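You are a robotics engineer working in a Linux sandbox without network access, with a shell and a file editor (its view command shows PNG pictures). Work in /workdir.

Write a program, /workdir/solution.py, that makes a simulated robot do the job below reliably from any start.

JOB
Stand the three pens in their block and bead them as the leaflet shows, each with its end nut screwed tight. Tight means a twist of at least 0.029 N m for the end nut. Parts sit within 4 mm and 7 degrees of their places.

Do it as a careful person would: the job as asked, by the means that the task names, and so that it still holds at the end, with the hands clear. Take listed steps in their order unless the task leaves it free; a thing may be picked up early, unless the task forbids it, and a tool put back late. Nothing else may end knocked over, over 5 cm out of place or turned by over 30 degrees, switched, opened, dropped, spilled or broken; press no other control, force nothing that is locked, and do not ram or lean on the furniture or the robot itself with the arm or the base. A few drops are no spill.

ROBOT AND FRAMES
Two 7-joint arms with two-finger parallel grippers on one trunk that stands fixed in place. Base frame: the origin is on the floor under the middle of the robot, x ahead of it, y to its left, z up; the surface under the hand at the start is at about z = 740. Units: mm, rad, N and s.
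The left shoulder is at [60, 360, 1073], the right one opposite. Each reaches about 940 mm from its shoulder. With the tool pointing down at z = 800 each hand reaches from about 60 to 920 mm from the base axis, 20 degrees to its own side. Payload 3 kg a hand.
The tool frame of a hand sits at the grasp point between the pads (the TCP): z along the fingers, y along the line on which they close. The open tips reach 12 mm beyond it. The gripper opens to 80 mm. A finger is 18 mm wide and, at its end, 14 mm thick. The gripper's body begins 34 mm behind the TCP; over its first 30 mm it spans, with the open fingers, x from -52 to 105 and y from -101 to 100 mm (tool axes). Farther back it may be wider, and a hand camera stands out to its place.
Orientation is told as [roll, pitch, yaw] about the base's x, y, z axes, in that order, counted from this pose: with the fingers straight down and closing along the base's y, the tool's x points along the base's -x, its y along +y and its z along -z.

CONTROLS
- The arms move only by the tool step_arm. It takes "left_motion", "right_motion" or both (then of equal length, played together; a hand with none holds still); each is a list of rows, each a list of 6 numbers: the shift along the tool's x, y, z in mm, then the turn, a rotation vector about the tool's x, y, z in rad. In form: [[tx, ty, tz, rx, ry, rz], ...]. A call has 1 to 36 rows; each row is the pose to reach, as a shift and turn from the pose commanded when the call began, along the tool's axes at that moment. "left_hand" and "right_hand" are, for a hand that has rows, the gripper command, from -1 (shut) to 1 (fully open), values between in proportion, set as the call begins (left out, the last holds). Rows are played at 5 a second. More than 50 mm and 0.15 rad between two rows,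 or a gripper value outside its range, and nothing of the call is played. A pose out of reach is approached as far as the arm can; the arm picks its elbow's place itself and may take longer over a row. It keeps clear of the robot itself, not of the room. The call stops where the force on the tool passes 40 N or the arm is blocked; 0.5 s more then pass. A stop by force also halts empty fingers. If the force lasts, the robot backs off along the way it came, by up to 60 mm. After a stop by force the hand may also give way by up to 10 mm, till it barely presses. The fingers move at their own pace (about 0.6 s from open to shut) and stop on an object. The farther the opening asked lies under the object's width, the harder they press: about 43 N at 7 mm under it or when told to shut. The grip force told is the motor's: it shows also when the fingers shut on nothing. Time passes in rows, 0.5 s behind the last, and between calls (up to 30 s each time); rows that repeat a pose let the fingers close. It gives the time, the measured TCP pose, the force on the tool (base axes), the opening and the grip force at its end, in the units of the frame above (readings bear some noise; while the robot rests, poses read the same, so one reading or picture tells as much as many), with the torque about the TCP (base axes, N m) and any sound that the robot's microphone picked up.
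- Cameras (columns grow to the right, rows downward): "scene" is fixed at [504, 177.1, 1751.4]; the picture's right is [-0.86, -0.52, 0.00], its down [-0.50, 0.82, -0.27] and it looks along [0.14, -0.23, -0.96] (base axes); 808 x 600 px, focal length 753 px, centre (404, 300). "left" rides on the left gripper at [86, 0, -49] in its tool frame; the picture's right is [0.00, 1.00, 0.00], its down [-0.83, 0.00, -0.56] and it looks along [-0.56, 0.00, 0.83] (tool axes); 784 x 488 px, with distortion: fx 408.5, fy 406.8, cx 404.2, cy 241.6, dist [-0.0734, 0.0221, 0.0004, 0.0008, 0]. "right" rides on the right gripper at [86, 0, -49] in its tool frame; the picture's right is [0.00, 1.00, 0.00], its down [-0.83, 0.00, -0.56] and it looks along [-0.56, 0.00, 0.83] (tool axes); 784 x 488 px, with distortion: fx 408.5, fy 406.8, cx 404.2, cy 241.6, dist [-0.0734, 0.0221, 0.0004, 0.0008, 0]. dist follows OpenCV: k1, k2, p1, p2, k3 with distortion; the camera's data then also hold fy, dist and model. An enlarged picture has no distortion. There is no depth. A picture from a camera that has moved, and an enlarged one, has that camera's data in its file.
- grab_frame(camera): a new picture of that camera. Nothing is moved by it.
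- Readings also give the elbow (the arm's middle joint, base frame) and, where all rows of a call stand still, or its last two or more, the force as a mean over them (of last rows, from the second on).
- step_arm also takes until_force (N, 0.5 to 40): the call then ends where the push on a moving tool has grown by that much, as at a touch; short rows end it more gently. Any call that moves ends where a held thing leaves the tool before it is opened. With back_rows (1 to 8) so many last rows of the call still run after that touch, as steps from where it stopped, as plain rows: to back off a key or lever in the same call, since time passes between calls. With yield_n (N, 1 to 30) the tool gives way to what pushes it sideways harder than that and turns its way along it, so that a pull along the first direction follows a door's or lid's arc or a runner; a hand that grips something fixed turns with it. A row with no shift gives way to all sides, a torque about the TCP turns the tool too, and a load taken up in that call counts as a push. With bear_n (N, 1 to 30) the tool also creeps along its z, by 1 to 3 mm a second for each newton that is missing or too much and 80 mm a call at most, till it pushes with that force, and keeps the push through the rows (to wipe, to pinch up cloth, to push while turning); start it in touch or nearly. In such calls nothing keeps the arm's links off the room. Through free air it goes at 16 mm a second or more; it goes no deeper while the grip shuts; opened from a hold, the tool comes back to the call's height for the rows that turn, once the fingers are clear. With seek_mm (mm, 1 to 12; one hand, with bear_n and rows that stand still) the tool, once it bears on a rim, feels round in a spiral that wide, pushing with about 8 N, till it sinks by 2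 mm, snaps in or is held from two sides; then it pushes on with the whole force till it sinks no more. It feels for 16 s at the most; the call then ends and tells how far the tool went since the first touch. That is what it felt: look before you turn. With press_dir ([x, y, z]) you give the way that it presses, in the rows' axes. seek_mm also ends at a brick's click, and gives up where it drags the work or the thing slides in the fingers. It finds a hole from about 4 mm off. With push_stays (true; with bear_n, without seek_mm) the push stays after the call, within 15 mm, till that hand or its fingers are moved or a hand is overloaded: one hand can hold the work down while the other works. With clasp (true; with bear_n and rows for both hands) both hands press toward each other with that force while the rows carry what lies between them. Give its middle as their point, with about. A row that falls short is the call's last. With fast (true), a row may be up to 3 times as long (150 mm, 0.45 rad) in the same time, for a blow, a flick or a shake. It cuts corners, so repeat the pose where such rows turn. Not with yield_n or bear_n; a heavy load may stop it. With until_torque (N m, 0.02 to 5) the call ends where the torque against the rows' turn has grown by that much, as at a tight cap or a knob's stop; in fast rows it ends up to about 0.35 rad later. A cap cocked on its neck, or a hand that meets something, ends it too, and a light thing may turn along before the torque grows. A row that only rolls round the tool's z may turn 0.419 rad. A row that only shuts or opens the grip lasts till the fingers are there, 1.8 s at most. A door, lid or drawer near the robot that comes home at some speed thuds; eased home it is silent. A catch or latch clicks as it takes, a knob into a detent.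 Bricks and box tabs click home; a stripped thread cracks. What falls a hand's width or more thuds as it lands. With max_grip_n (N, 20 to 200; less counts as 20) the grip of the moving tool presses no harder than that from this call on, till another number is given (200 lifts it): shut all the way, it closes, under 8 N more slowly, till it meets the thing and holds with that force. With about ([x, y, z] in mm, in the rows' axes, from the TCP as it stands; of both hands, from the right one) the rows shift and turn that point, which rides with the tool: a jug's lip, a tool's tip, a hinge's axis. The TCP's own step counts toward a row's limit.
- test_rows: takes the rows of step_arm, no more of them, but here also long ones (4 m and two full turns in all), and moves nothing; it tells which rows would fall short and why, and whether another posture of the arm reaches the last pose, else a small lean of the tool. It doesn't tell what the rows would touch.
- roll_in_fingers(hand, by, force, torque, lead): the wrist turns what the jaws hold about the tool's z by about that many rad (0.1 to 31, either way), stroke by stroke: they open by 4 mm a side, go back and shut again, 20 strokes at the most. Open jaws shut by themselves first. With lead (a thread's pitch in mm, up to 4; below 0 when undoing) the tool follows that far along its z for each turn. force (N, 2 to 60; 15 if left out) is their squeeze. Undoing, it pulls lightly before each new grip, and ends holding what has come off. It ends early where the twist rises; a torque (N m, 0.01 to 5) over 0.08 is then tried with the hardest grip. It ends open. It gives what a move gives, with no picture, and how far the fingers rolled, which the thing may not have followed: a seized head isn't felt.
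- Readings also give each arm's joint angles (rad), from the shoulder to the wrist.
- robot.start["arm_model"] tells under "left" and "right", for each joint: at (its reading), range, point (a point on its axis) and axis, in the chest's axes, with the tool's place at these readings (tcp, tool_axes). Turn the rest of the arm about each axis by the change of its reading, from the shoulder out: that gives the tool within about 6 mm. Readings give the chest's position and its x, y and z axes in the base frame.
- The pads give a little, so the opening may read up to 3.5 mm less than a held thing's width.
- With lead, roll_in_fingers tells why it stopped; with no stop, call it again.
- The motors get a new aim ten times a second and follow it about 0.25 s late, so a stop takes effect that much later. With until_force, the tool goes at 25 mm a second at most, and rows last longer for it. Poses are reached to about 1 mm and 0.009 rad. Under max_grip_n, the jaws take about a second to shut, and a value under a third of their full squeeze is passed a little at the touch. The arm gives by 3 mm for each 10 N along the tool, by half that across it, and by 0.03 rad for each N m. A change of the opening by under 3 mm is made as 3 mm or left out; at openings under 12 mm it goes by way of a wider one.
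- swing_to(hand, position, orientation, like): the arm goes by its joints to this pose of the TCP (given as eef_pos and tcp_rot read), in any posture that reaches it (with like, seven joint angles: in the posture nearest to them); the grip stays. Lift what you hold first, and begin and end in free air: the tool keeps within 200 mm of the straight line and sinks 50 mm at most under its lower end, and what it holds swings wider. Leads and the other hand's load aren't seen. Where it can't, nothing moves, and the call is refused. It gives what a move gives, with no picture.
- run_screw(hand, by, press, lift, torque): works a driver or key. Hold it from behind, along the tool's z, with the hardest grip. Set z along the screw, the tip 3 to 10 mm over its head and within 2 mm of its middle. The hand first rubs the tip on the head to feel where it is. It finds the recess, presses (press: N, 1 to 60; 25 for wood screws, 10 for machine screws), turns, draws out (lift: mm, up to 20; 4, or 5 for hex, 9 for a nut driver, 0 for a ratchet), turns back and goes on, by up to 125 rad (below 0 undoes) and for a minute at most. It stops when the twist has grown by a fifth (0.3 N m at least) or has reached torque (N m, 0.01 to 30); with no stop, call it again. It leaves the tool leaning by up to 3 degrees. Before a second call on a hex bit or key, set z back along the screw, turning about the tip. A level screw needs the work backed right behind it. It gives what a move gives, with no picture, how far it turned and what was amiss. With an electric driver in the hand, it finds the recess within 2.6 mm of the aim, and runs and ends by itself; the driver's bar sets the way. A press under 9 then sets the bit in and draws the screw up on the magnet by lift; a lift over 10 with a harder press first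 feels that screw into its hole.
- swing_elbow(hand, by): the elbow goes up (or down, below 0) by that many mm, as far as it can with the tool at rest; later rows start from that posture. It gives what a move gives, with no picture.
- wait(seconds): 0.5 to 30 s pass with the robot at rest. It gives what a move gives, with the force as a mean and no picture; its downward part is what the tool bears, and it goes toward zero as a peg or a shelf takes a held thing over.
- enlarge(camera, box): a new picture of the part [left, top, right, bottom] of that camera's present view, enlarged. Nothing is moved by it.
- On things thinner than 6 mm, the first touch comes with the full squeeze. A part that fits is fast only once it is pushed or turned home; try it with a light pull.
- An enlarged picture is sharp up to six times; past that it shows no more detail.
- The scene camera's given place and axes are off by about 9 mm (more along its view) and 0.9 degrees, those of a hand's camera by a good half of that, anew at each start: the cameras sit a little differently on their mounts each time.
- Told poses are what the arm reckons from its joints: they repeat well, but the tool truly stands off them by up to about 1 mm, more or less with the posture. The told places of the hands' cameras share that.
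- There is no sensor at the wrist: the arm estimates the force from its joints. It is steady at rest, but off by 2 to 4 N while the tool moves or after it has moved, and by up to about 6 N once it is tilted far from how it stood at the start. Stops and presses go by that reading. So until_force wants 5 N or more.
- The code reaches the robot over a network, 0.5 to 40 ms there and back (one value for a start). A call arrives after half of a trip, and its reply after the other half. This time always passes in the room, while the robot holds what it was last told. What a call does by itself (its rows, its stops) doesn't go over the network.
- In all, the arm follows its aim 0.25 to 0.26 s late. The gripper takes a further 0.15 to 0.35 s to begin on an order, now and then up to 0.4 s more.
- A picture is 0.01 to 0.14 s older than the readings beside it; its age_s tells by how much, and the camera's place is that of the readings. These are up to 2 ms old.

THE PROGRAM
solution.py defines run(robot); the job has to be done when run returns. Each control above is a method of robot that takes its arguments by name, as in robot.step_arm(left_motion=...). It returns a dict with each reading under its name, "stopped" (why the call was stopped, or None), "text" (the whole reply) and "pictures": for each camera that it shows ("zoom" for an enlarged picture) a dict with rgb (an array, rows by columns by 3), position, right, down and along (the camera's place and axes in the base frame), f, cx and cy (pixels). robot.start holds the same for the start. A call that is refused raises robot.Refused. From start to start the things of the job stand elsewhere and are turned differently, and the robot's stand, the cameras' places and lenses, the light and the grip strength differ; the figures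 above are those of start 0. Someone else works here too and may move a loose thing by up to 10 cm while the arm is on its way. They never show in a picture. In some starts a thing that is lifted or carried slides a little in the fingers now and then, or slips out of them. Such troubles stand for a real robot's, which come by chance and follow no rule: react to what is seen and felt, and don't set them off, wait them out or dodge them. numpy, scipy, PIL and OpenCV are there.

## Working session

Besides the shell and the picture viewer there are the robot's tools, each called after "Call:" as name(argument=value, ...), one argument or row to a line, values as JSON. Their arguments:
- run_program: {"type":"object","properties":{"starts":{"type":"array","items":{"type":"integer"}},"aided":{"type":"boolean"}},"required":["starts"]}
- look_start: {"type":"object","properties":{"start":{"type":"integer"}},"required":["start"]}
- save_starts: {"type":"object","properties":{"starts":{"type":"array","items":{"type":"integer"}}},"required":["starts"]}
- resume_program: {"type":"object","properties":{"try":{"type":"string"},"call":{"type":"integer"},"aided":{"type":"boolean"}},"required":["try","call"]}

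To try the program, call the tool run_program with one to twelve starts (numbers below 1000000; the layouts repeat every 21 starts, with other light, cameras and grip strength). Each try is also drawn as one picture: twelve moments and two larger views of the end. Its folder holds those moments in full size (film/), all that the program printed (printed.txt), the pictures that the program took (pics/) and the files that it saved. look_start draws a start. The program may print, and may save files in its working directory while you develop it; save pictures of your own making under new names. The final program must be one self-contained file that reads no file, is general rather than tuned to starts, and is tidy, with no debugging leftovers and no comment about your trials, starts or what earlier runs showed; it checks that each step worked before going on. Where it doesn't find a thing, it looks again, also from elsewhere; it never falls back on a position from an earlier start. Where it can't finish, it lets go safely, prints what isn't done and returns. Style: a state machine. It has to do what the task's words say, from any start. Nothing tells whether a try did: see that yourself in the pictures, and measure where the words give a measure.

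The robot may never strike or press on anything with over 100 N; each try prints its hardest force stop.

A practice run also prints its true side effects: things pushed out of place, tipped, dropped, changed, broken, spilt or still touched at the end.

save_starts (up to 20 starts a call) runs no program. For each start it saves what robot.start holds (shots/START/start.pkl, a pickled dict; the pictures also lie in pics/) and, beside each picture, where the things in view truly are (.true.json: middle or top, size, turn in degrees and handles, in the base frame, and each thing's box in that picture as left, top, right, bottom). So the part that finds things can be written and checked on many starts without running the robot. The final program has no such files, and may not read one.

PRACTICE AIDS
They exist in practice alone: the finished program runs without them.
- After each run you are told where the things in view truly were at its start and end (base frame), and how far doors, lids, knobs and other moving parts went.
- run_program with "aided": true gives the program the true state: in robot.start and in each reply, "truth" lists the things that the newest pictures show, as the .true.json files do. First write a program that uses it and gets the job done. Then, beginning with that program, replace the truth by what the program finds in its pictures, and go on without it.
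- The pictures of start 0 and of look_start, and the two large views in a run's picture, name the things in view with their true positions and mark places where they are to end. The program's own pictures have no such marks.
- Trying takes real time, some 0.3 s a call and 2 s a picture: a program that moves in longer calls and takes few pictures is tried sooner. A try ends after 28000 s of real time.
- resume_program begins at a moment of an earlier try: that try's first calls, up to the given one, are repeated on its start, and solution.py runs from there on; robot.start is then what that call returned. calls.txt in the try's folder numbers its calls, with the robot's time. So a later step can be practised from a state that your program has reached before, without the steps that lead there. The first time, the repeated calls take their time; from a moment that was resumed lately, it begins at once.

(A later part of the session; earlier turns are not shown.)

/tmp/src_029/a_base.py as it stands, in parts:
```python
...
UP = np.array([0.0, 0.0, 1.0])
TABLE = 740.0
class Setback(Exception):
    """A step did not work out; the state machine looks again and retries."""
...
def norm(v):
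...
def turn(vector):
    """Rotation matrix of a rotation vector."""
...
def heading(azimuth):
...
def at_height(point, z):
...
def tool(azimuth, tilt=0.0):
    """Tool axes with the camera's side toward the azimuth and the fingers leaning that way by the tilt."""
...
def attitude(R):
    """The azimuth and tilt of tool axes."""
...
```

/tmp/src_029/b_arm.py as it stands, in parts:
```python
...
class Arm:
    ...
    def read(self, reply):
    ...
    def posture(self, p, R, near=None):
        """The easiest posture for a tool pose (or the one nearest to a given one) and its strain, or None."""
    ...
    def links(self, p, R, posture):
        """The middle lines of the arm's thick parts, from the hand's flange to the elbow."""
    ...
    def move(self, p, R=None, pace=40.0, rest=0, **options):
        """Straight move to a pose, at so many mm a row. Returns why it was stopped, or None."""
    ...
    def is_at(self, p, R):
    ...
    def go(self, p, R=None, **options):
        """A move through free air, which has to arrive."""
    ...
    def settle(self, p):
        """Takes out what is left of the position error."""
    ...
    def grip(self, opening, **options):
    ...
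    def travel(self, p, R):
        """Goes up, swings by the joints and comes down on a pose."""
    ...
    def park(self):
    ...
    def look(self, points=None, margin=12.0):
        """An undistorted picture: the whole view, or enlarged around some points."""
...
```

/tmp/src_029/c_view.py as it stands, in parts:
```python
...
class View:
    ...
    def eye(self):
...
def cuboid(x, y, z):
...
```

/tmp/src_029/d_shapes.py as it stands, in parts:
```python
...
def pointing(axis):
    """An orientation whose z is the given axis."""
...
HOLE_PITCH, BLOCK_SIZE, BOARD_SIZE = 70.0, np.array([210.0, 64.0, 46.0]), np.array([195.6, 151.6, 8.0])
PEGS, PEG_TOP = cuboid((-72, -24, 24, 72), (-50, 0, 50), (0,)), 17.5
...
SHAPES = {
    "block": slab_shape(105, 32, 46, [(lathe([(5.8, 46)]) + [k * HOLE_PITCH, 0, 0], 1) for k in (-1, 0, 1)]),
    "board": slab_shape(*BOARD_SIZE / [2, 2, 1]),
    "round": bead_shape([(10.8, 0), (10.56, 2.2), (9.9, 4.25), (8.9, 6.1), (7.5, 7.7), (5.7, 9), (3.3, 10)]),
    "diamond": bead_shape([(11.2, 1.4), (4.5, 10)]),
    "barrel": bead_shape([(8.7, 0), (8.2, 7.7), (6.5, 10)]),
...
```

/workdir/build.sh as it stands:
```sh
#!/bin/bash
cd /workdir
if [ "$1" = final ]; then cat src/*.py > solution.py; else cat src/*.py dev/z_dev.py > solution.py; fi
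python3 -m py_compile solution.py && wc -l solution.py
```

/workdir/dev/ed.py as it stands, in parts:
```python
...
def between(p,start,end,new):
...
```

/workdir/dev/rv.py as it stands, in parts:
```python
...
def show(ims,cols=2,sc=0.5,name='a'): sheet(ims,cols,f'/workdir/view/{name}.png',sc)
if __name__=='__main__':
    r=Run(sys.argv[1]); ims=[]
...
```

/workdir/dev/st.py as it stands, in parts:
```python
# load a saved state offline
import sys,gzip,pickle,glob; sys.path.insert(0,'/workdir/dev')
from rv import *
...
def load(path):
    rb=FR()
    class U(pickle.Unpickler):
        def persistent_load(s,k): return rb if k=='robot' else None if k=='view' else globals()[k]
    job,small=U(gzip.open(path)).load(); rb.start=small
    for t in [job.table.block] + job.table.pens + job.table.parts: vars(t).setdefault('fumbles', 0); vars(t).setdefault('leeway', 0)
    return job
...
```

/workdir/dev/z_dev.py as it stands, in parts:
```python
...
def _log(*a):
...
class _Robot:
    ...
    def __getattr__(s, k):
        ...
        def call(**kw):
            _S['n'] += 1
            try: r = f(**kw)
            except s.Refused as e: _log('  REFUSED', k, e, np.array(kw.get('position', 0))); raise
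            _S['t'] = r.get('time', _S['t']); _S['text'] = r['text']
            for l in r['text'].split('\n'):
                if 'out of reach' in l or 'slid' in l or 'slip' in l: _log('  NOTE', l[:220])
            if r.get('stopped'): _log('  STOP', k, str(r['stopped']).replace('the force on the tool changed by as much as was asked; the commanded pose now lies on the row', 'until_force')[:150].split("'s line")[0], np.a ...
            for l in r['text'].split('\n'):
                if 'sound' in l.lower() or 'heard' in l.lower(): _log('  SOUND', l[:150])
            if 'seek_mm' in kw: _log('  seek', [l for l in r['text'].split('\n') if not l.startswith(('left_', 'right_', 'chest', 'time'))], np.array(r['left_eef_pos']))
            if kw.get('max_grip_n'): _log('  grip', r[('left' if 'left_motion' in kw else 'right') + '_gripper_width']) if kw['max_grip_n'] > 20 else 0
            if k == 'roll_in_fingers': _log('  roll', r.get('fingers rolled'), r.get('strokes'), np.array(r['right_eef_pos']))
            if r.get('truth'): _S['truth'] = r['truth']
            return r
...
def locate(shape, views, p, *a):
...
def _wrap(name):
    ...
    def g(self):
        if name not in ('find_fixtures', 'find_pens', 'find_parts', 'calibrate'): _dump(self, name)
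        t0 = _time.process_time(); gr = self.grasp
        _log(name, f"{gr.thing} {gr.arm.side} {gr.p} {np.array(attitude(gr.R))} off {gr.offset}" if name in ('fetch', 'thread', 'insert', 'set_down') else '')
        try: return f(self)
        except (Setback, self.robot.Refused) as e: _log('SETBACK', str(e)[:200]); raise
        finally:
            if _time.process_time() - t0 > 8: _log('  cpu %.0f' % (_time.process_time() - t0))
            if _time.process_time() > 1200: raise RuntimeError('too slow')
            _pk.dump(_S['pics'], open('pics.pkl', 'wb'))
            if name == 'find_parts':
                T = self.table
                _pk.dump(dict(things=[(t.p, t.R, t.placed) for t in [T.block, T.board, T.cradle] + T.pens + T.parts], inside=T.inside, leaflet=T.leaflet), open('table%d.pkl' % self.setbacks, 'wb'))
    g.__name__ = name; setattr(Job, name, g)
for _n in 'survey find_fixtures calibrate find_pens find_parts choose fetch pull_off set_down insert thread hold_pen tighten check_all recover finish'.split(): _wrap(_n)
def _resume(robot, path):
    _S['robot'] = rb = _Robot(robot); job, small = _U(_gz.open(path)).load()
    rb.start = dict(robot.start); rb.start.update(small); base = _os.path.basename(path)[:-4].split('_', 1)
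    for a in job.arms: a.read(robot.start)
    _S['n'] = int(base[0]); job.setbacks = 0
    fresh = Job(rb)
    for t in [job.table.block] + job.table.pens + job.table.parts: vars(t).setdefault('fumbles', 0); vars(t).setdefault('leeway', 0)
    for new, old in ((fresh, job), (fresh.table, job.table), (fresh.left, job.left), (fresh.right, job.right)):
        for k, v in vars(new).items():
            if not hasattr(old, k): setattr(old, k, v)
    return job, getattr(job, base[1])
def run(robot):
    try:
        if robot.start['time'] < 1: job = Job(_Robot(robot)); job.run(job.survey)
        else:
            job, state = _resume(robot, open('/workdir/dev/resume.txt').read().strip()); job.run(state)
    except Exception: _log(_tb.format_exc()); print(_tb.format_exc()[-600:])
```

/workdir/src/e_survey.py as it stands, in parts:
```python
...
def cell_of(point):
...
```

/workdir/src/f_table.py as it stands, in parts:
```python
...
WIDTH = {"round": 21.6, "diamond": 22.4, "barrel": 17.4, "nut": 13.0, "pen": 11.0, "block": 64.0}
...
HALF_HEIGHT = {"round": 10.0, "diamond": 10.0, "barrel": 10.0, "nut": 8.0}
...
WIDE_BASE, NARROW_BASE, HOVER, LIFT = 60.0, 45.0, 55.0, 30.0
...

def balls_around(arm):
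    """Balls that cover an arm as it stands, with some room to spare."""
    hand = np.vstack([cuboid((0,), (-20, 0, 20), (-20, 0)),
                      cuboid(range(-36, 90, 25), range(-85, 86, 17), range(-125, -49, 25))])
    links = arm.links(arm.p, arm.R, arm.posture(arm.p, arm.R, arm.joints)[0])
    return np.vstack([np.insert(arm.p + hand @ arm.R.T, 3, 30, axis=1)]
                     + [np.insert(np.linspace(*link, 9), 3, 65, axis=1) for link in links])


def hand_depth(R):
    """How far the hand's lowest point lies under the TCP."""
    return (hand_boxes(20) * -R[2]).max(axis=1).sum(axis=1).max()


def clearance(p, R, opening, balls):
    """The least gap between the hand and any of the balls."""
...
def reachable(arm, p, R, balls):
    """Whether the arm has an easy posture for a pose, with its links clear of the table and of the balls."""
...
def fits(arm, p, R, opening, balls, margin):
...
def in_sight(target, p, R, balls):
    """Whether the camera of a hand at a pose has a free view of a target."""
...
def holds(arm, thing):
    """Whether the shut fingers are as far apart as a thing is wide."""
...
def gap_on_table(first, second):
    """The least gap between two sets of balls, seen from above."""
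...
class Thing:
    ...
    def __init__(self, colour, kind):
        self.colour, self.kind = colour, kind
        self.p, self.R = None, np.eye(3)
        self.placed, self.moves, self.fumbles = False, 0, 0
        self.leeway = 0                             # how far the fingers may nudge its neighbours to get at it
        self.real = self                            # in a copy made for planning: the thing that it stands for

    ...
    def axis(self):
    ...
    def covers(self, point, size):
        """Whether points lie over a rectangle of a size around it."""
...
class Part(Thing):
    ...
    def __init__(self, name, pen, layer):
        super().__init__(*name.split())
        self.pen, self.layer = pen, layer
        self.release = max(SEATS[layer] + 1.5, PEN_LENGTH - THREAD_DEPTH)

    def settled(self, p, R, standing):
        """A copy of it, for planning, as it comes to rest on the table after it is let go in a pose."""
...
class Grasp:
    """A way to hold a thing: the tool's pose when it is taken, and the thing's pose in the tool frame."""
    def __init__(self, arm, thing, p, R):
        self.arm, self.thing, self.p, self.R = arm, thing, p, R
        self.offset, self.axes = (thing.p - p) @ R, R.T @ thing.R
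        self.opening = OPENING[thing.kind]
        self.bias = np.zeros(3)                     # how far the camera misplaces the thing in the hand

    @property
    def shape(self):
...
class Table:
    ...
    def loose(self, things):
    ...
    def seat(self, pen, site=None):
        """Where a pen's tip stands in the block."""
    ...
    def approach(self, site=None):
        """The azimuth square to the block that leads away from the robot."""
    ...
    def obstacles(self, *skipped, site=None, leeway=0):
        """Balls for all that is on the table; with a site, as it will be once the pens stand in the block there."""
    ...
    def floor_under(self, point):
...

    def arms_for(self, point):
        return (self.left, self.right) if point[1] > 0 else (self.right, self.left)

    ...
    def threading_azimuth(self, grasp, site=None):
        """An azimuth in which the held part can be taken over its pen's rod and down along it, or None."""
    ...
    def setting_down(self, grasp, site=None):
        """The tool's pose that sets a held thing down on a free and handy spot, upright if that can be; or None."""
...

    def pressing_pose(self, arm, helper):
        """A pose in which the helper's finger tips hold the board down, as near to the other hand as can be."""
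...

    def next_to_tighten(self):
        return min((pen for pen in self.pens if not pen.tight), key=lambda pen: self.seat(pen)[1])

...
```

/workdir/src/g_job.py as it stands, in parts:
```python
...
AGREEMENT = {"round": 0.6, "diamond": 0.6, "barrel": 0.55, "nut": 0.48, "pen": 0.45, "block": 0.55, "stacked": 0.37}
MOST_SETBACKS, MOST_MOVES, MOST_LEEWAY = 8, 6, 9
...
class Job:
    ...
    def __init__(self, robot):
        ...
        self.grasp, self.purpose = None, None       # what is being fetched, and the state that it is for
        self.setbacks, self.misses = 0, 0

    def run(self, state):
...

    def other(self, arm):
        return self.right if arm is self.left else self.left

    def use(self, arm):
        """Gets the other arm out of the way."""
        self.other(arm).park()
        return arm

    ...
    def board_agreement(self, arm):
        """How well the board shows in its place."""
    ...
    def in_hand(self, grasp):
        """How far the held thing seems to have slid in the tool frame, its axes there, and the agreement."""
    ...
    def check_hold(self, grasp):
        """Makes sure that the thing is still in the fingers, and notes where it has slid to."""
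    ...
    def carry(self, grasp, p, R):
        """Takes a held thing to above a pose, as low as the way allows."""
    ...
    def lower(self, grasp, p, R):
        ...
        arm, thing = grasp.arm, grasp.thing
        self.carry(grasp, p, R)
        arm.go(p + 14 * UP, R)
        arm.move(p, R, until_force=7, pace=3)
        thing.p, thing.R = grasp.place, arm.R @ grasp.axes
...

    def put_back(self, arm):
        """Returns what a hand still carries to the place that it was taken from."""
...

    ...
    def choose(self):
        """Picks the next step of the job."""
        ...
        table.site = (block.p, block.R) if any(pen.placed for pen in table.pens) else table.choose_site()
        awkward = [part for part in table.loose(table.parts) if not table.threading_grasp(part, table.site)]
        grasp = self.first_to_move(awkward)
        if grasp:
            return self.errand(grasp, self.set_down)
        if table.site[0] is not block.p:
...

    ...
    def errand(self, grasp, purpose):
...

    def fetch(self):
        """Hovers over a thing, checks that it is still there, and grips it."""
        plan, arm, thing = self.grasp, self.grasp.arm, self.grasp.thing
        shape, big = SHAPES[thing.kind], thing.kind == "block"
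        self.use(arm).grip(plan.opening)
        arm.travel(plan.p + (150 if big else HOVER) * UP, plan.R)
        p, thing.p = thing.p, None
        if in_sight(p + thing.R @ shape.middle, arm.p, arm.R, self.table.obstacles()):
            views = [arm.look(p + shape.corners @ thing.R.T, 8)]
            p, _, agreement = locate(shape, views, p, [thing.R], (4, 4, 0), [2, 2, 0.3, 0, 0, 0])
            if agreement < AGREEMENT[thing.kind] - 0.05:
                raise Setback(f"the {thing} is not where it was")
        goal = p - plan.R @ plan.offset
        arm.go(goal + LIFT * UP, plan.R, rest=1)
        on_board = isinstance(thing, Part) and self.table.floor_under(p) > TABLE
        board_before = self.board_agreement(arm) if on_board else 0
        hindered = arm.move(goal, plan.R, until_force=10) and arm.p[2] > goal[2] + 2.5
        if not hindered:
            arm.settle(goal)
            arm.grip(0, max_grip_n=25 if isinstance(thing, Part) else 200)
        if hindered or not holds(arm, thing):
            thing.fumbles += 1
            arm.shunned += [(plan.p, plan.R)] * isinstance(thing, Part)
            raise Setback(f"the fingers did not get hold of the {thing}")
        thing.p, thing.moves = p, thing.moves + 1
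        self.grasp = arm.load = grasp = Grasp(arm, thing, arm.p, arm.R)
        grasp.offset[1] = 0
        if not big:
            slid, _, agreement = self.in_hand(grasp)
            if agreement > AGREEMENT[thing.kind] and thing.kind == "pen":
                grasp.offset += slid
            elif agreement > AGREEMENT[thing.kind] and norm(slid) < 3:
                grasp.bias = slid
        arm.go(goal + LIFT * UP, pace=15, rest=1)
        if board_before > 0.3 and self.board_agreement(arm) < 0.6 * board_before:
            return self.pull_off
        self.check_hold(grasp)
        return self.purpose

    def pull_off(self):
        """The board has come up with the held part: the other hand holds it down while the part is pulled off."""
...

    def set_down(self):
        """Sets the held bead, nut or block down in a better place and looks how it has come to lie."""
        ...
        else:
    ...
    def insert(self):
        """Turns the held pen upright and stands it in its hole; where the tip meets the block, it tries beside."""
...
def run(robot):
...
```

```bash
cd /workdir && python3 - <<'E'
import sys; sys.path.insert(0,'dev'); from ed import *
sub(G,'''        self.carry(grasp, p, R)
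        arm.go(p + 14 * UP, R)
''','''        if not arm.is_at(at_height(p, arm.p[2]), R):
            self.carry(grasp, p, R)
        arm.go(p + 14 * UP, R)
''')
E
./build.sh; cat > dev/mc.py <<'E'
# offline planner test from saved first-choose states, with noise and disturbances
import os; os.environ['OMP_NUM_THREADS']=os.environ['OPENBLAS_NUM_THREADS']='1'
import sys,time; sys.path.insert(0,'/workdir/dev')
from st import *
cv2.setNumThreads(1)
first={}
for d in sorted(glob.glob('/workdir/runs/0*_start*')):
    fs=sorted(glob.glob(d+'/states/*_choose.pkl'),key=lambda f:int(os.path.basename(f).split('_')[0]))
    if fs and int(os.path.basename(fs[0]).split('_')[0])<260 and int(os.path.basename(d)[:3])>=25: first[int(d.split('start')[1])%21]=fs[0]
def disturb(T,th,rng):
    for _ in range(200):
        p=th.p+rng.uniform(30,100)*heading(rng.uniform(0,360)); p[2]+=0
        if T.inside[cell_of(p)]<15 or p[0]>920: continue
        if gap_on_table(np.r_[p,11][None],T.obstacles(th))>2:
            p[2]=TABLE+(HALF_HEIGHT[th.kind] if th.upright else WIDTH[th.kind]/2); th.p=p; th.R=turn(UP*rng.uniform(-1,1))@th.R; return
def sim(l,seed):
    rng=np.random.default_rng(seed*100+l); J=load(first[l]); T=J.table; out=[]; t0=time.time(); worst=0
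    for t in T.parts+T.pens+[T.block]: t.p=t.p+np.r_[rng.normal(0,0.4,2),0]*(seed>0)
    hit=rng.integers(0,14) if seed else -1
    try:
        for n in range(45):
            t1=time.time(); st=J.choose(); worst=max(worst,time.time()-t1)
            if st.__name__!='fetch': break
            g=J.grasp; th=g.thing; az,tilt=attitude(g.R); pur=J.purpose.__name__
            if n>=hit>=0 and isinstance(th,Part): hit=-1; disturb(T,th,rng); out.append('DIST %s>%s'%(str(th)[:8],th.p[:2].round())); continue
            th.moves+=1
            if isinstance(th,Part) and seed: g.axes=turn([0,rng.normal(0,0.04),0])@g.axes
            if pur=='thread' and T.threading_azimuth(g) is None: pur='set_down'
            if pur=='set_down':
                pose=T.setting_down(g)
                if pose is None: out.append('NOROOM '+str(th)); continue
                p,R=pose; th.p,th.R=p+R@g.offset,R@g.axes; res=np.degrees(np.arccos(min(abs(th.axis[2]),1)))
                if th.kind=='block': th.p[2]=740; out.append('BLOCK>%s/%.0f'%(th.p[:2].round(),T.approach()))
                else:
                    out.append('mv:%s.%s.%.0f'%(str(th)[:8].replace(' ','_'),g.arm.side[0],res))
                    tw=th.settled(th.p,th.R,res<26); th.p,th.R=tw.p,tw.R
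                    if th.kind!='nut' and th.axis[2]<0: th.R=pointing(-th.axis)
            else:
                th.placed=True
                if th.kind=='pen': th.p,th.R=T.seat(th),np.eye(3)
        else: out.append('ENDLESS')
    except Setback as e: out.append('SETBACK '+str(e))
    bad=any(k in ' '.join(out) for k in('SETBACK','ENDLESS','NOROOM'))
    lee=max(t.leeway for t in T.parts+T.pens)
    print('BAD' if bad else 'ok ',l,seed,' '.join(out),'lee',lee,'%.0fs worst %.0fs'%(time.time()-t0,worst),flush=True)
if __name__=='__main__':
    seeds=[int(s) for s in sys.argv[1].split(',')]
    for seed in seeds:
        for l in (map(int,sys.argv[2:]) if sys.argv[2:] else sorted(first)): sim(l,seed)
E
(timeout 560 python3 dev/mc.py 0 > /tmp/m0.txt 2>&1 &) ; timeout 560 python3 dev/mc.py 1 > /tmp/m1.txt 2>&1; sleep 5; cat /tmp/m0.txt /tmp/m1.txt | cut -c1-220
```

```text
1834 solution.py
ok  0 0 mv:green_ro.r.0 mv:steel_nu.r.20 BLOCK>[672.  26.]/8 lee 0 26s worst 3s
ok  1 0 mv:white_di.l.0 mv:steel_nu.r.90 mv:steel_nu.r.20 BLOCK>[636.  26.]/8 lee 0 26s worst 2s
ok  2 0 mv:green_ro.r.0 mv:steel_nu.r.90 mv:steel_nu.r.20 BLOCK>[684.  38.]/8 mv:yellow_r.r.0 lee 0 33s worst 3s
ok  3 0 mv:steel_nu.r.90 mv:steel_nu.r.20 BLOCK>[ 600. -106.]/0 lee 0 25s worst 2s
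ok  4 0 mv:yellow_r.l.0 mv:steel_nu.r.90 mv:steel_nu.r.20 mv:steel_nu.r.90 mv:steel_nu.r.20 BLOCK>[648. -46.]/-0 lee 0 36s worst 3s
ok  7 0 mv:red_diam.r.0 mv:purple_b.l.0 mv:yellow_r.l.0 mv:steel_nu.r.90 mv:steel_nu.r.20 BLOCK>[600.  26.]/-0 lee 0 29s worst 3s
ok  8 0 mv:steel_nu.r.90 mv:steel_nu.r.20 BLOCK>[612.  26.]/0 lee 0 24s worst 3s
ok  10 0 mv:white_ro.r.84 mv:white_ro.r.19 mv:red_diam.l.0 mv:steel_nu.r.90 mv:steel_nu.r.20 BLOCK>[612.  50.]/8 lee 0 34s worst 3s
ok  11 0 BLOCK>[648.  26.]/8 lee 0 22s worst 2s
ok  13 0 mv:white_di.r.0 BLOCK>[ 672. -106.]/8 mv:green_ro.r.74 mv:green_ro.r.4 lee 0 33s worst 4s
ok  14 0 mv:blue_bar.r.21 BLOCK>[660.  50.]/8 lee 0 24s worst 3s
ok  15 0 mv:green_ro.l.0 mv:steel_nu.r.90 mv:steel_nu.r.20 mv:white_di.l.0 BLOCK>[684.  26.]/-0 lee 0 34s worst 3s
ok  16 0 BLOCK>[612.  50.]/8 lee 0 19s worst 2s
ok  18 0 mv:yellow_r.l.0 mv:steel_nu.r.90 mv:steel_nu.r.20 BLOCK>[624.  50.]/-8 lee 0 31s worst 4s
ok  19 0 mv:white_ro.r.21 mv:white_di.l.0 BLOCK>[612.  38.]/8 lee 0 25s worst 2s
ok  20 0 mv:red_diam.r.0 mv:pink_dia.r.52 mv:pink_dia.r.0 BLOCK>[636.  38.]/8 lee 0 29s worst 4s
ok  0 1 mv:green_ro.r.0 mv:steel_nu.r.19 BLOCK>[672.  26.]/8 DIST purple b>[719.  22.] lee 3 26s worst 3s
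ok  1 1 mv:white_di.l.0 mv:steel_nu.r.88 mv:steel_nu.r.17 BLOCK>[636.  26.]/8 DIST blue bar>[ 577. -357.] lee 0 33s worst 3s
ok  2 1 mv:green_ro.r.0 mv:steel_nu.r.89 mv:steel_nu.r.21 BLOCK>[684.  38.]/8 DIST yellow r>[835.  82.] lee 0 32s worst 3s
ok  3 1 mv:steel_nu.r.90 mv:steel_nu.r.22 BLOCK>[ 600. -106.]/0 DIST purple b>[793. 173.] lee 0 25s worst 2s
ok  4 1 mv:yellow_r.l.0 mv:steel_nu.r.88 mv:steel_nu.r.21 mv:steel_nu.r.89 mv:steel_nu.r.17 BLOCK>[648. -46.]/-0 DIST white di>[882.  -1.] lee 3 30s worst 3s
ok  7 1 mv:red_diam.r.0 mv:purple_b.l.0 mv:yellow_r.l.0 mv:steel_nu.r.86 mv:steel_nu.r.19 BLOCK>[600.  26.]/-0 DIST orange r>[ 609. -246.] lee 0 33s worst 3s
ok  8 1 mv:steel_nu.r.88 mv:steel_nu.r.18 BLOCK>[612.  26.]/0 DIST green ro>[821. 385.] lee 0 28s worst 3s
ok  10 1 DIST white ro>[ 575. -133.] mv:white_ro.r.88 mv:white_ro.r.23 mv:red_diam.l.0 mv:steel_nu.r.88 mv:steel_nu.r.19 BLOCK>[612.  50.]/8 lee 0 36s worst 3s
ok  11 1 BLOCK>[648.  26.]/8 DIST white ro>[ 701. -282.] lee 0 22s worst 2s
ok  13 1 DIST white di>[611.  38.] BLOCK>[ 672. -106.]/8 mv:green_ro.r.74 mv:green_ro.r.0 lee 0 33s worst 5s
ok  14 1 mv:blue_bar.r.23 BLOCK>[660.  50.]/8 DIST white ro>[ 677. -362.] lee 0 27s worst 4s
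ok  15 1 mv:white_di.l.0 mv:green_ro.l.0 mv:steel_nu.r.89 mv:steel_nu.r.21 BLOCK>[684.  38.]/8 DIST white ro>[ 648. -133.] lee 0 43s worst 6s
ok  16 1 BLOCK>[612.  50.]/8 DIST red diam>[689.  27.] lee 0 23s worst 2s
ok  18 1 mv:yellow_r.l.0 mv:steel_nu.r.89 mv:steel_nu.r.18 BLOCK>[624.  50.]/-8 DIST white ro>[ 596. -207.] lee 0 33s worst 3s
ok  19 1 mv:white_ro.r.19 mv:white_di.l.0 BLOCK>[612.  38.]/8 DIST orange r>[ 826. -194.] lee 0 25s worst 3s
ok  20 1 mv:red_diam.r.0 mv:pink_dia.r.52 mv:pink_dia.r.0 BLOCK>[636.  38.]/8 DIST white ro>[ 574. -239.] lee 0 28s worst 4s
```

```bash
cd /workdir && ls runs/029_start1/states | grep "^429"; echo /workdir/runs/029_start1/states/429_fetch.pkl > dev/resume.txt; cp -r src /tmp/src_mc; (nohup nice python3 dev/mc.py 2,3,4,5,6,7 > /tmp/m2.txt 2>&1 &); sleep 3
```

```text
429_choose.pkl
429_fetch.pkl
```

Call:
resume_program(
  try="runs/029_start1",
  call=429,
  aided=true,
)

```text
start 1: the program ran to its end; ended at 1557 s after 719 calls; force stops 0; side effects: none; picture: runs/030_start1/film.png
truly, at the start (base frame, mm): pen block middle [734.0, 130.0, 763.0], turned -179.0 degrees; pink pen middle [665.0, 296.0, 759.0], turned -89.0 degrees; white round bead middle [620.0, -401.0, 750.0], turned 119.0 degrees; red diamond bead middle [711.0, -132.0, 758.0], turned -160.0 degrees; yellow round bead middle [785.0, -16.0, 750.0], turned 64.0 degrees; teal pen middle [666.0, 245.0, 759.0], turned -89.0 degrees; blue barrel bead middle [599.0, -266.0, 759.0], turned -86.0 degrees; white diamond bead middle [651.0, 46.0, 750.0], turned 147.0 degrees; green round bead middle [806.0, -68.0, 750.0], turned 139.0 degrees; black pen middle [663.0, 346.0, 759.0], turned -89.0 degrees; orange round bead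 middle [837.0, -380.0, 750.0], turned -174.0 degrees; purple barrel bead middle [828.0, -136.0, 750.0], turned 33.0 degrees; pink diamond bead middle [605.0, -220.0, 758.0], turned -103.0 degrees; end nut middle [654.0, -231.0, 756.0], turned -103.0 degrees; end nut middle [693.0, -197.0, 754.0], turned -130.0 degrees; end nut middle [692.0, -290.0, 756.0], turned -103.0 degrees
truly, at the end (base frame, mm): pen block middle [638.0, 27.0, 763.0], turned 99.0 degrees; pink pen middle [648.0, -43.0, 822.0], turned -89.0 degrees; white round bead middle [648.0, -43.0, 840.0], turned 148.0 degrees; red diamond bead middle [746.0, -361.0, 750.0], turned -100.0 degrees; yellow round bead middle [785.0, -16.0, 750.0], turned 64.0 degrees; teal pen middle [637.0, 27.0, 822.0], turned -74.0 degrees; blue barrel bead middle [611.0, -270.0, 758.0], turned -51.0 degrees; white diamond bead middle [725.0, 40.0, 750.0], turned 147.0 degrees; green round bead middle [806.0, -68.0, 750.0], turned 139.0 degrees; black pen middle [627.0, 96.0, 822.0], turned -89.0 degrees; orange round bead middle [837.0, -380.0, 750.0], turned -174.0 degrees; purple barrel bead middle [828.0, -136.0, 750.0], turned 33.0 degrees; pink diamond bead middle [594.0, -226.0, 758.0], turned -73.0 degrees; end nut middle [642.0, -211.0, 756.0], turned -73.0 degrees; end nut middle [770.0, -261.0, 748.0], turned -90.0 degrees; end nut middle [704.0, -243.0, 756.0], turned -73.0 degrees
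Setback in pull_off: there is no room to hold the board down
Setback in pull_off: there is no room to hold the board down
Setback in pull_off: there is no room to hold the board down
Setback in pull_off: there is no room to hold the board down
Setback in pull_off: there is no room to hold the board down
Setback in pull_off: there is no room to hold the board down
Setback in pull_off: there is no room to hold the board down
Setback in pull_off: there is no room to hold the board down
Setback in pull_off: there is no room to hold the board down
Not done: the pink pen lacks its red diamond bead, yellow round bead, steel nut; the teal pen lacks its blue barrel bead, white diamond bead, green round bead, steel nut; the black pen lacks its orange round bead, purple barrel bead, pink diamond bead, steel nut
```

```bash
cd /workdir; grep "board\|pull_off\|fetch\|cpu\|STOP" runs/030_start1/dev_log.txt | cut -c1-170 | head -40; ls runs/030_start1/states | grep pull; cat /tmp/m2.txt | cut -c1-200 | grep -c ok; grep BAD /tmp/m2.txt
```

```text
[429 0s] fetch blue barrel bead right [ 597.9 -266.5  761.5] [225.   0.] off [0.  0.  2.4]
[434 602s]   board 0.92
[441 608s]   board 0.47
[441 608s] pull_off 
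[442 610s]   STOP step_arm stopped in row 6 (right hand): until_force [ 598.1 -266.1  762.3]
[442 610s] SETBACK there is no room to hold the board down
[445 618s]   STOP step_arm stopped in row 5 (right hand): until_force [ 598.8 -267.3  762.3]
[498 688s] fetch blue barrel bead right [ 598.7 -269.2  761.5] [225.   0.] off [0.  0.  3.6]
[506 701s]   board 0.91
[514 709s]   board 0.35
[514 709s] pull_off 
[515 712s]   STOP step_arm stopped in row 7 (right hand): until_force [ 598.9 -269.3  761.4]
[515 712s] SETBACK there is no room to hold the board down
[587 808s] fetch blue barrel bead right [ 598.  -269.7  761.5] [225.   0.] off [0.  0.  3.1]
[595 820s]   board 0.89
[601 826s]   board 0.46
[601 826s] pull_off 
[602 828s]   STOP step_arm stopped in row 7 (right hand): until_force [ 598.7 -269.9  761.6]
[602 828s] SETBACK there is no room to hold the board down
[605 836s]   STOP step_arm stopped in row 5 (right hand): until_force [ 598.3 -270.   761.6]
[656 902s] fetch blue barrel bead right [ 598.2 -270.   761.5] [225.   0.] off [0.  0.  3.1]
[664 915s]   board 0.91
[671 922s]   board 0.18
[671 922s] pull_off 
[672 924s] SETBACK there is no room to hold the board down
[750 1026s]   cpu 10
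[750 1026s] fetch blue barrel bead right [ 600.2 -268.1  761.5] [150.   0.] off [0.  0.  3.4]
[757 1036s]   board 0.91
[763 1042s]   board 0.09
[763 1042s] pull_off 
[764 1044s]   STOP step_arm stopped in row 6 (right hand): until_force [ 600.3 -267.9  761.9]
[764 1044s] SETBACK there is no room to hold the board down
[844 1145s]   cpu 10
[844 1145s] fetch blue barrel bead right [ 604.5 -270.8  761.5] [210.   0.] off [0.  0.  3.3]
[851 1155s]   board 0.90
[857 1160s]   board 0.32
[857 1160s] pull_off 
[858 1162s] SETBACK there is no room to hold the board down
[919 1247s] fetch red diamond bead right [ 802.6 -218.9  755.4] [-23.  15.] off [-0.7  0.   5.6]
[948 1293s] fetch blue barrel bead right [ 604.6 -270.1  761.5] [210.   0.] off [0.  0.  3.5]
1050_pull_off.pkl
1138_pull_off.pkl
441_pull_off.pkl
514_pull_off.pkl
601_pull_off.pkl
671_pull_off.pkl
763_pull_off.pkl
857_pull_off.pkl
962_pull_off.pkl
66
```

```bash
cd /workdir && cat > /tmp/c.py <<'E'
import sys,time; sys.path.insert(0,'dev')
from st import *
job=load('runs/030_start1/states/441_pull_off.pkl'); T=job.table; g=job.grasp; arm=g.arm; helper=job.left
arm.p=g.p.copy()
print(arm.p,attitude(arm.R),arm.joints)
for l in arm.links(arm.p, arm.R, arm.posture(arm.p, arm.R, arm.joints)[0]): print(l)
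A=balls_around(arm); O=T.obstacles(); O=O[O[:,2]+O[:,3]>748.5]; B=np.vstack([O,A])
spots = T.board.p + cuboid(range(-84, 85, 12), range(-60, 61, 12), BOARD_SIZE[2:]) @ T.board.R.T
import collections
res=[]
for spot in spots[np.argsort(norm(spots - arm.p))]:
  for tilt in (0,20,-20,35,45):
    for az in range(0,360,20):
        R=tool(az,tilt); p=spot+hand_depth(R)*UP
        if clearance(p,R,0,B)>2:
            r0=reachable(helper,p,R,O[:1]); r1=r0 and reachable(helper,p,R,B)
            ups=[fits(helper,p+h*UP,R,0,B,2) for h in range(0,261,52)] if r1 else None
            res.append((round(norm(spot-arm.p)),spot[:2].round(),tilt,az,r0,r1,ups))
print(len(res),res[0],sum(r[4] for r in res),sum(r[5] for r in res))
for r in [r for r in res if r[4]][:8]: print(r)
for r in [r for r in res if r[5]][:12]: print(r)
E
python3 /tmp/c.py
```

```text
[ 598.9 -266.8  762.4] (np.float64(224.91989113825653), np.float64(0.0)) [ 0.1   0.5   0.07  2.21 -0.07  0.44 -0.56]
(array([ 598.9, -266.8,  912.4]), array([ 598.9, -266.8,  969.4]))
(array([ 598.9, -266.8,  969.4]), array([ 513.27, -287.09,  969.4 ]))
(array([ 513.27, -287.09,  969.4 ]), array([ 373.74, -320.14, 1325.62]))
(array([ 513.27, -287.09,  969.4 ]), array([ 495.98, -214.11,  969.4 ]))
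(array([ 495.98, -214.11,  969.4 ]), array([ 422.43, -308.61, 1201.32]))
18 (117, array([ 697., -204.]), -20, 40, False, False, None) 0 0
```

```bash
cd /workdir && python3 - <<'E'
import sys; sys.path.insert(0,'dev'); from ed import *
between(F,'def balls_around','def hand_depth','')
between(F,'    def pressing_pose','    def next_to_tighten','''    def freeing_grasp(self, part):
        """A grasp for a part that sticks to the board, back to back with the other hand that holds the board down."""
        balls = self.obstacles()
        balls = balls[balls[:, 2] + balls[:, 3] > TABLE + BOARD_SIZE[2] + 0.5]
        grasps = [grasp for grasp in self.grasps(part) if attitude(grasp.R)[1] < 1]
        for distance, grasp, tilt in itertools.product(range(100, 170, 10), grasps, (-24, -12, 0)):
            away, leaning = attitude(grasp.R)[0] + 180, attitude(grasp.R)[1] + tilt
            spot, R = at_height(part.p, TABLE + BOARD_SIZE[2]) + distance * heading(away), tool(away, tilt)
            p = spot + hand_depth(R) * UP
            if distance > 135 + 0.75 * leaning and self.board.covers(spot, BOARD_SIZE - 24):
                if all(fits(self.other(grasp.arm), p + rise * UP, R, 0, balls, 2) for rise in (0, 170)):
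                    grasp.hold_down = p, R
                    return grasp
        return None

''')
sub(F,'''    def arms_for(self''','''    def other(self, arm):
        return self.right if arm is self.left else self.left

    def arms_for(self''')
sub(G,'''    def other(self, arm):
        return self.right if arm is self.left else self.left

''','')
sub(G,"self.other(arm).park()","self.table.other(arm).park()")
sub(F,'''        self.bias = np.zeros(3)                     # how far the camera misplaces the thing in the hand
''','''        self.bias = np.zeros(3)                     # how far the camera misplaces the thing in the hand
        self.hold_down = None                       # where the other hand presses on the board meanwhile
''')
sub(F,'''        self.pen, self.layer = pen, layer
''','''        self.pen, self.layer = pen, layer
        self.stuck = False                          # whether it is wedged on a peg of the board
''')
between(G,'    def fetch(self):','    def set_down','''    def fetch(self):
        """Hovers over a thing, checks that it is still there, and grips it."""
        plan, arm, thing = self.grasp, self.grasp.arm, self.grasp.thing
        shape = SHAPES[thing.kind]
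        if plan.hold_down:
            self.press_board(self.table.other(arm), *plan.hold_down)
        else:
            self.use(arm)
        arm.grip(plan.opening)
        arm.travel(plan.p + (150 if thing.kind == "block" else HOVER) * UP, plan.R)
        p, thing.p = thing.p, None
        if in_sight(p + thing.R @ shape.middle, arm.p, arm.R, self.table.obstacles()):
            views = [arm.look(p + shape.corners @ thing.R.T, 8)]
            p, _, agreement = locate(shape, views, p, [thing.R], (4, 4, 0), [2, 2, 0.3, 0, 0, 0])
            if agreement < AGREEMENT[thing.kind] - 0.05:
                raise Setback(f"the {thing} is not where it was")
        goal = p - plan.R @ plan.offset
        arm.go(goal + LIFT * UP, plan.R, rest=1)
        on_board = isinstance(thing, Part) and self.table.floor_under(p) > TABLE
        self.board_seen = self.board_agreement(arm) if on_board else 0
        hindered = arm.move(goal, plan.R, until_force=10) and arm.p[2] > goal[2] + 2.5
        if not hindered:
            arm.settle(goal)
            arm.grip(0, max_grip_n=25 if isinstance(thing, Part) else 200)
        if hindered or not holds(arm, thing):
            thing.fumbles += 1
            arm.shunned += [(plan.p, plan.R)] * isinstance(thing, Part)
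            raise Setback(f"the fingers did not get hold of the {thing}")
        thing.p, thing.moves = p, thing.moves + 1
        self.grasp = arm.load = Grasp(arm, thing, arm.p, arm.R)
        self.grasp.offset[1] = 0
        return self.lift

    def lift(self):
        """Notes how the thing sits in the fingers, lifts it and checks that it alone has come up."""
        grasp, arm, thing = self.grasp, self.grasp.arm, self.grasp.thing
        if thing.kind != "block":
            slid, _, agreement = self.in_hand(grasp)
            if agreement > AGREEMENT[thing.kind] and thing.kind == "pen":
                grasp.offset += slid
            elif agreement > AGREEMENT[thing.kind] and norm(slid) < 3:
                grasp.bias = slid
        arm.go(grasp.p + LIFT * UP, pace=3 if thing.stuck else 15, rest=1)
        thing.stuck = self.board_seen > 0.3 and self.board_agreement(arm) < 0.7 * self.board_seen
        self.use(arm)
        if thing.stuck:
            raise Setback(f"the board comes up with the {thing}")
        self.check_hold(grasp)
        return self.purpose

''')
sub(F,'''        self.stuck = False                          # whether it is wedged on a peg of the board
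''','')
sub(F,'''        self.leeway = 0  ''','''        self.stuck = False                          # whether it is wedged on a peg of the board
        self.leeway = 0  ''')
sub(G,'''    def put_back(self, arm):''','''    def press_board(self, arm, p, R):
        """Holds the board down with the tips of the shut fingers."""
        self.use(arm).grip(0)
        arm.travel(p + 20 * UP, R)
        if not arm.move(p - 10 * UP, R, until_force=15, pace=2):
            raise Setback("the board is not where it was")

    def put_back(self, arm):''')
sub(G,'''        self.setbacks, self.misses = 0, 0
''','''        self.board_seen = 0.0                       # how well the board showed before a part was taken off it
        self.setbacks, self.misses = 0, 0
''')
sub(G,'''        awkward = [part''','''        grasp = next(filter(None, (table.freeing_grasp(part) for part in table.loose(table.parts) if part.stuck)), None)
        if grasp:
            return self.errand(grasp, self.set_down)
        awkward = [part''')
sub(Z,"fetch pull_off set_down","fetch lift set_down")
sub(Z,"vars(t).setdefault('leeway', 0)","vars(t).setdefault('leeway', 0); vars(t).setdefault('stuck', False)")
sub(Z,"job.setbacks = 0\n","job.setbacks = MOST_SETBACKS - 2\n    if job.grasp: vars(job.grasp).setdefault('hold_down', None)\n")
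sub('/workdir/dev/st.py',"vars(t).setdefault('leeway', 0)","vars(t).setdefault('leeway', 0); vars(t).setdefault('stuck', False)")
E
./build.sh; cat > /tmp/c.py <<'E'
import sys,time; sys.path.insert(0,'dev')
from st import *
job=load('runs/029_start1/states/429_fetch.pkl'); T=job.table; g=job.grasp
for part in T.loose(T.parts):
    if T.floor_under(part.p)>TABLE:
        t0=time.time(); g=T.freeing_grasp(part)
        print(part,part.p,g and (g.arm.side,np.array(attitude(g.R)),g.hold_down[0],np.array(attitude(g.hold_down[1])),norm(g.hold_down[0]-g.p)),time.time()-t0)
E
python3 /tmp/c.py;  grep -c ok /tmp/m2.txt; grep -v "^ok" /tmp/m2.txt | cut -c1-250
```

```text
1837 solution.py
blue barrel bead [ 597.87 -266.52  759.07] ('left', array([180., -24.]), array([ 707.87, -266.52,  761.61]), array([ -0., -12.]), np.float64(111.10176858763039)) 0.7012972831726074
red diamond bead [ 711.1  -131.97  757.46] None 0.29027605056762695
pink diamond bead [ 604.58 -219.99  758.18] ('left', array([210., -24.]), array([ 699.84, -164.99,  761.61]), array([ 30., -12.]), np.float64(111.29232612662916)) 0.6932668685913086
steel nut [ 653.16 -231.42  756.64] None 0.8338665962219238
steel nut [ 691.   -289.44  756.4 ] None 0.8616714477539062
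69
```

```bash
cd /workdir && python3 - <<'E'
import sys; sys.path.insert(0,'dev'); from ed import *
sub(F,'def hand_depth','''def arm_balls(arm, p, R):
    """Balls that cover an arm with its tool in a pose."""
    hand = cuboid(range(-36, 90, 25), range(-85, 86, 17), range(-125, -49, 25))
    links = [np.linspace(*link, 9) for link in arm.links(p, R, arm.posture(p, R)[0])]
    return np.vstack([np.insert(p + hand @ R.T, 3, 22, axis=1), np.insert(np.vstack(links), 3, 55, axis=1)])


def hand_depth''')
between(F,'    def freeing_grasp','    def next_to_tighten','''    def freeing_grasp(self, part):
        """A grasp for a part that sticks to the board, with the other hand near by to hold the board down."""
        top, balls = TABLE + BOARD_SIZE[2], self.obstacles()
        balls, grasps = balls[balls[:, 2] + balls[:, 3] > top + 0.5], list(self.grasps(part))
        for distance, away, turned, tilt in itertools.product(range(90, 180, 10), range(0, 360, 15), (0, 15, -15),
                                                              (-24, -12, 0)):
            spot, R = at_height(part.p, top) + distance * heading(away), tool(away + turned, tilt)
            p = spot + hand_depth(R) * UP
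            for helper in (self.left, self.right) * bool(self.board.covers(spot, BOARD_SIZE - 24)):
                if all(fits(helper, p + rise * UP, R, 0, balls, 2) for rise in (0, 170)):
                    taken = arm_balls(helper, p, R)
                    for grasp in (grasp for grasp in grasps if grasp.arm is not helper):
                        if all(fits(grasp.arm, grasp.p + rise * UP, grasp.R, 40, taken, 8) for rise in range(0, 261, 52)):
                            grasp.hold_down = p, R
                            return grasp
        return None

''')
E
./build.sh; python3 /tmp/c.py;  grep -c ok /tmp/m2.txt; grep -v "^ok" /tmp/m2.txt | cut -c1-250
```

```text
1846 solution.py
blue barrel bead [ 597.87 -266.52  759.07] None 1.6810939311981201
red diamond bead [ 711.1  -131.97  757.46] None 1.1843860149383545
pink diamond bead [ 604.58 -219.99  758.18] None 2.0828723907470703
steel nut [ 653.16 -231.42  756.64] None 0.9891092777252197
steel nut [ 691.   -289.44  756.4 ] ('right', array([-75., -24.]), array([ 667.71, -202.5 ,  761.61]), array([105., -12.]), np.float64(91.6769331927863)) 0.6656405925750732
70
```

```bash
cd /workdir && ls runs/029_start1/states | sort -n | head -5; cat > /tmp/c.py <<'E'
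import sys,time; sys.path.insert(0,'dev')
from st import *
job=load('runs/029_start1/states/186_choose.pkl'); T=job.table
for part in T.loose(T.parts):
    if T.floor_under(part.p)>TABLE and part.upright:
        t0=time.time(); g=T.freeing_grasp(part)
        print(part,part.p,g and (g.arm.side,np.array(attitude(g.R)),g.hold_down[0],np.array(attitude(g.hold_down[1])),norm(g.hold_down[0]-g.p)),time.time()-t0)
from mc import first
for l,f in sorted(first.items()):
    T=load(f).table; pegs=PEGS@T.board.R.T+T.board.p
    print(l,[(part.kind,round(float(norm(pegs[:,:2]-part.p[:2]).min()),1)) for part in T.loose(T.parts) if T.floor_under(part.p)>TABLE and part.upright])
E
python3 /tmp/c.py
```

```text
0_survey.pkl
186_choose.pkl
186_fetch.pkl
200_set_down.pkl
212_choose.pkl
blue barrel bead [ 597.87 -266.52  759.07] ('right', array([240.,   0.]), array([ 657.87, -162.6 ,  762.62]), array([ 75., -24.]), np.float64(120.00525622950121)) 1.439483642578125
red diamond bead [ 711.1  -131.97  757.46] ('left', array([255.,  34.]), array([ 677.46, -257.54,  762.62]), array([255., -24.]), np.float64(132.15901059222188)) 1.6581196784973145
pink diamond bead [ 604.58 -219.99  758.18] ('right', array([240., -12.]), array([ 654.58, -133.39,  762.62]), array([ 60., -24.]), np.float64(100.51955782746738)) 1.6417086124420166
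steel nut [ 653.16 -231.42  756.64] ('right', array([270., -24.]), array([ 653.16, -141.42,  762.62]), array([ 90., -24.]), np.float64(91.60252694547391)) 0.754558801651001
steel nut [ 691.   -289.44  756.4 ] ('right', array([-60., -24.]), array([ 646.  , -211.49,  761.61]), array([120., -12.]), np.float64(91.67693319278631)) 0.6190817356109619
0 [('nut', 0.6), ('nut', 0.2)]
1 [('barrel', 3.8), ('diamond', 21.7), ('diamond', 0.7), ('nut', 0.7), ('nut', 0.4)]
2 [('diamond', 0.9), ('nut', 0.5), ('nut', 0.6)]
3 [('diamond', 1.1), ('nut', 0.7), ('nut', 0.8)]
4 [('barrel', 11.8), ('diamond', 0.7), ('nut', 0.7)]
7 [('diamond', 26.2), ('nut', 1.3), ('nut', 1.1)]
8 [('diamond', 15.2), ('diamond', 10.2), ('nut', 0.7), ('nut', 0.6)]
10 [('barrel', 32.2), ('diamond', 30.9), ('nut', 0.9), ('nut', 0.6)]
11 [('barrel', 28.9), ('diamond', 0.9), ('nut', 0.6), ('nut', 0.6), ('nut', 0.9)]
13 [('diamond', 18.3), ('nut', 0.6), ('nut', 0.6), ('nut', 0.9)]
14 [('barrel', 18.7), ('diamond', 0.7), ('nut', 0.5), ('nut', 0.6), ('nut', 0.5)]
15 [('round', 13.8), ('nut', 0.7), ('nut', 0.2)]
16 [('round', 17.1), ('nut', 0.9), ('nut', 0.7), ('nut', 1.0)]
18 [('round', 20.9), ('nut', 0.9), ('nut', 1.1)]
19 [('round', 23.1), ('nut', 0.2), ('nut', 0.2), ('nut', 0.6)]
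20 [('diamond', 31.9), ('round', 25.1), ('nut', 0.6), ('nut', 0.7), ('nut', 0.8)]
```

```bash
cd /workdir && python3 - <<'E'
import sys; sys.path.insert(0,'dev'); from ed import *
sub(F,'''    def freeing_grasp(self, part):
        """A grasp for a part that sticks to the board, with the other hand near by to hold the board down."""
''','''    def wedged(self, part):
        """Whether a part has brought the board up with it, or is a bead that stands over a peg beside its hole."""
        beside = norm((self.board.p + PEGS @ self.board.R.T - part.p)[:, :2]).min()
        return part.stuck or (part.kind != "nut" and part.upright and 2.5 < beside < 7)

    def freeing_grasp(self, part):
        """A grasp for a part that sticks to the board, with the other hand near by to hold the board down."""
''')
sub(F,"# whether it is wedged on a peg of the board","# whether the board came up with it")
sub(G,'''        grasp = next(filter(None, (table.freeing_grasp(part) for part in table.loose(table.parts) if part.stuck)), None)
''','''        grasp = next(filter(None, map(table.freeing_grasp, filter(table.wedged, table.loose(table.parts)))), None)
''')
sub(G,"pace=3 if thing.stuck else 15","pace=4 if self.board_seen else 15")
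sub(Z,'''            if kw.get('max_grip_n')''','''            if _S.get('verbose') and k == 'step_arm': _log('  at', *[np.array(r[a + b]) for a in ('left', 'right') for b in ('_eef_pos', '_ft_force')])
            if kw.get('max_grip_n')''')
sub(Z,'''        t0 = _time.process_time(); gr = self.grasp
''','''        t0 = _time.process_time(); gr = self.grasp
        if name == 'fetch': _S['verbose'] = bool(gr.hold_down)
        if _S.get('until') and _S['n'] > _S['until']: raise RuntimeError('enough')
''')
sub(Z,'''open('/workdir/dev/resume.txt').read().strip()); job.run(state)''','''open('/workdir/dev/resume.txt').read().split()[0]); _S['until'] = int((open('/workdir/dev/resume.txt').read().split() + [0])[1]); job.run(state)''')
E
./build.sh; echo /workdir/runs/029_start1/states/186_choose.pkl 225 > dev/resume.txt
```

```text
1854 solution.py
```

Call:
resume_program(
  try="runs/029_start1",
  call=186,
  aided=true,
)

```text
start 1: the program ran to its end; ended at 326 s after 47 calls; force stops 0; side effects: none; picture: runs/031_start1/film.png
truly, at the start (base frame, mm): pen block middle [734.0, 130.0, 763.0], turned -179.0 degrees; pink pen middle [665.0, 296.0, 759.0], turned -89.0 degrees; white round bead middle [620.0, -401.0, 750.0], turned 119.0 degrees; red diamond bead middle [711.0, -132.0, 758.0], turned -160.0 degrees; yellow round bead middle [785.0, -16.0, 750.0], turned 64.0 degrees; teal pen middle [666.0, 245.0, 759.0], turned -89.0 degrees; blue barrel bead middle [599.0, -266.0, 759.0], turned -86.0 degrees; white diamond bead middle [651.0, 46.0, 750.0], turned 147.0 degrees; green round bead middle [806.0, -68.0, 750.0], turned 139.0 degrees; black pen middle [663.0, 346.0, 759.0], turned -89.0 degrees; orange round bead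 middle [837.0, -380.0, 750.0], turned -174.0 degrees; purple barrel bead middle [828.0, -136.0, 750.0], turned 33.0 degrees; pink diamond bead middle [605.0, -220.0, 758.0], turned -103.0 degrees; end nut middle [654.0, -231.0, 756.0], turned -103.0 degrees; end nut middle [693.0, -197.0, 754.0], turned -130.0 degrees; end nut middle [692.0, -290.0, 756.0], turned -103.0 degrees
truly, at the end (base frame, mm): pen block middle [734.0, 130.0, 763.0], turned -179.0 degrees; pink pen middle [665.0, 296.0, 759.0], turned -89.0 degrees; white round bead middle [620.0, -401.0, 750.0], turned 119.0 degrees; red diamond bead middle [668.0, -63.0, 750.0], turned -45.0 degrees; yellow round bead middle [785.0, -16.0, 750.0], turned 64.0 degrees; teal pen middle [666.0, 245.0, 759.0], turned -89.0 degrees; blue barrel bead middle [600.0, -264.0, 759.0], turned -79.0 degrees; white diamond bead middle [651.0, 46.0, 750.0], turned 147.0 degrees; green round bead middle [806.0, -68.0, 750.0], turned 139.0 degrees; black pen middle [663.0, 346.0, 759.0], turned -89.0 degrees; orange round bead middle [837.0, -380.0, 750.0], turned -174.0 degrees; purple barrel bead middle [828.0, -136.0, 750.0], turned 33.0 degrees; pink diamond bead middle [605.0, -217.0, 758.0], turned -102.0 degrees; end nut middle [654.0, -227.0, 756.0], turned -102.0 degrees; end nut middle [723.0, 29.0, 747.0], turned -91.0 degrees; end nut middle [693.0, -285.0, 756.0], turned -101.0 degrees
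Setback in lift: the board comes up with the blue barrel bead
 open('/workdir/dev/resume.txt').read().split()[0]); _S['until'] = int((open('/workdir/dev/resume.txt').read().split() + [0])[1]); job.run(state)
                                                                                                                                                                  ~~~~~~~^^^^^^^
  File "solution.py", line 1170, in run
    state = state()
  File "solution.py", line 1824, in g
    if _S.get('until') and _S['n'] > _S['until']: raise RuntimeError('enough')
                                                  ^^^^^^^^^^^^^^^^^^^^^^^^^^^^
RuntimeError: enough
```

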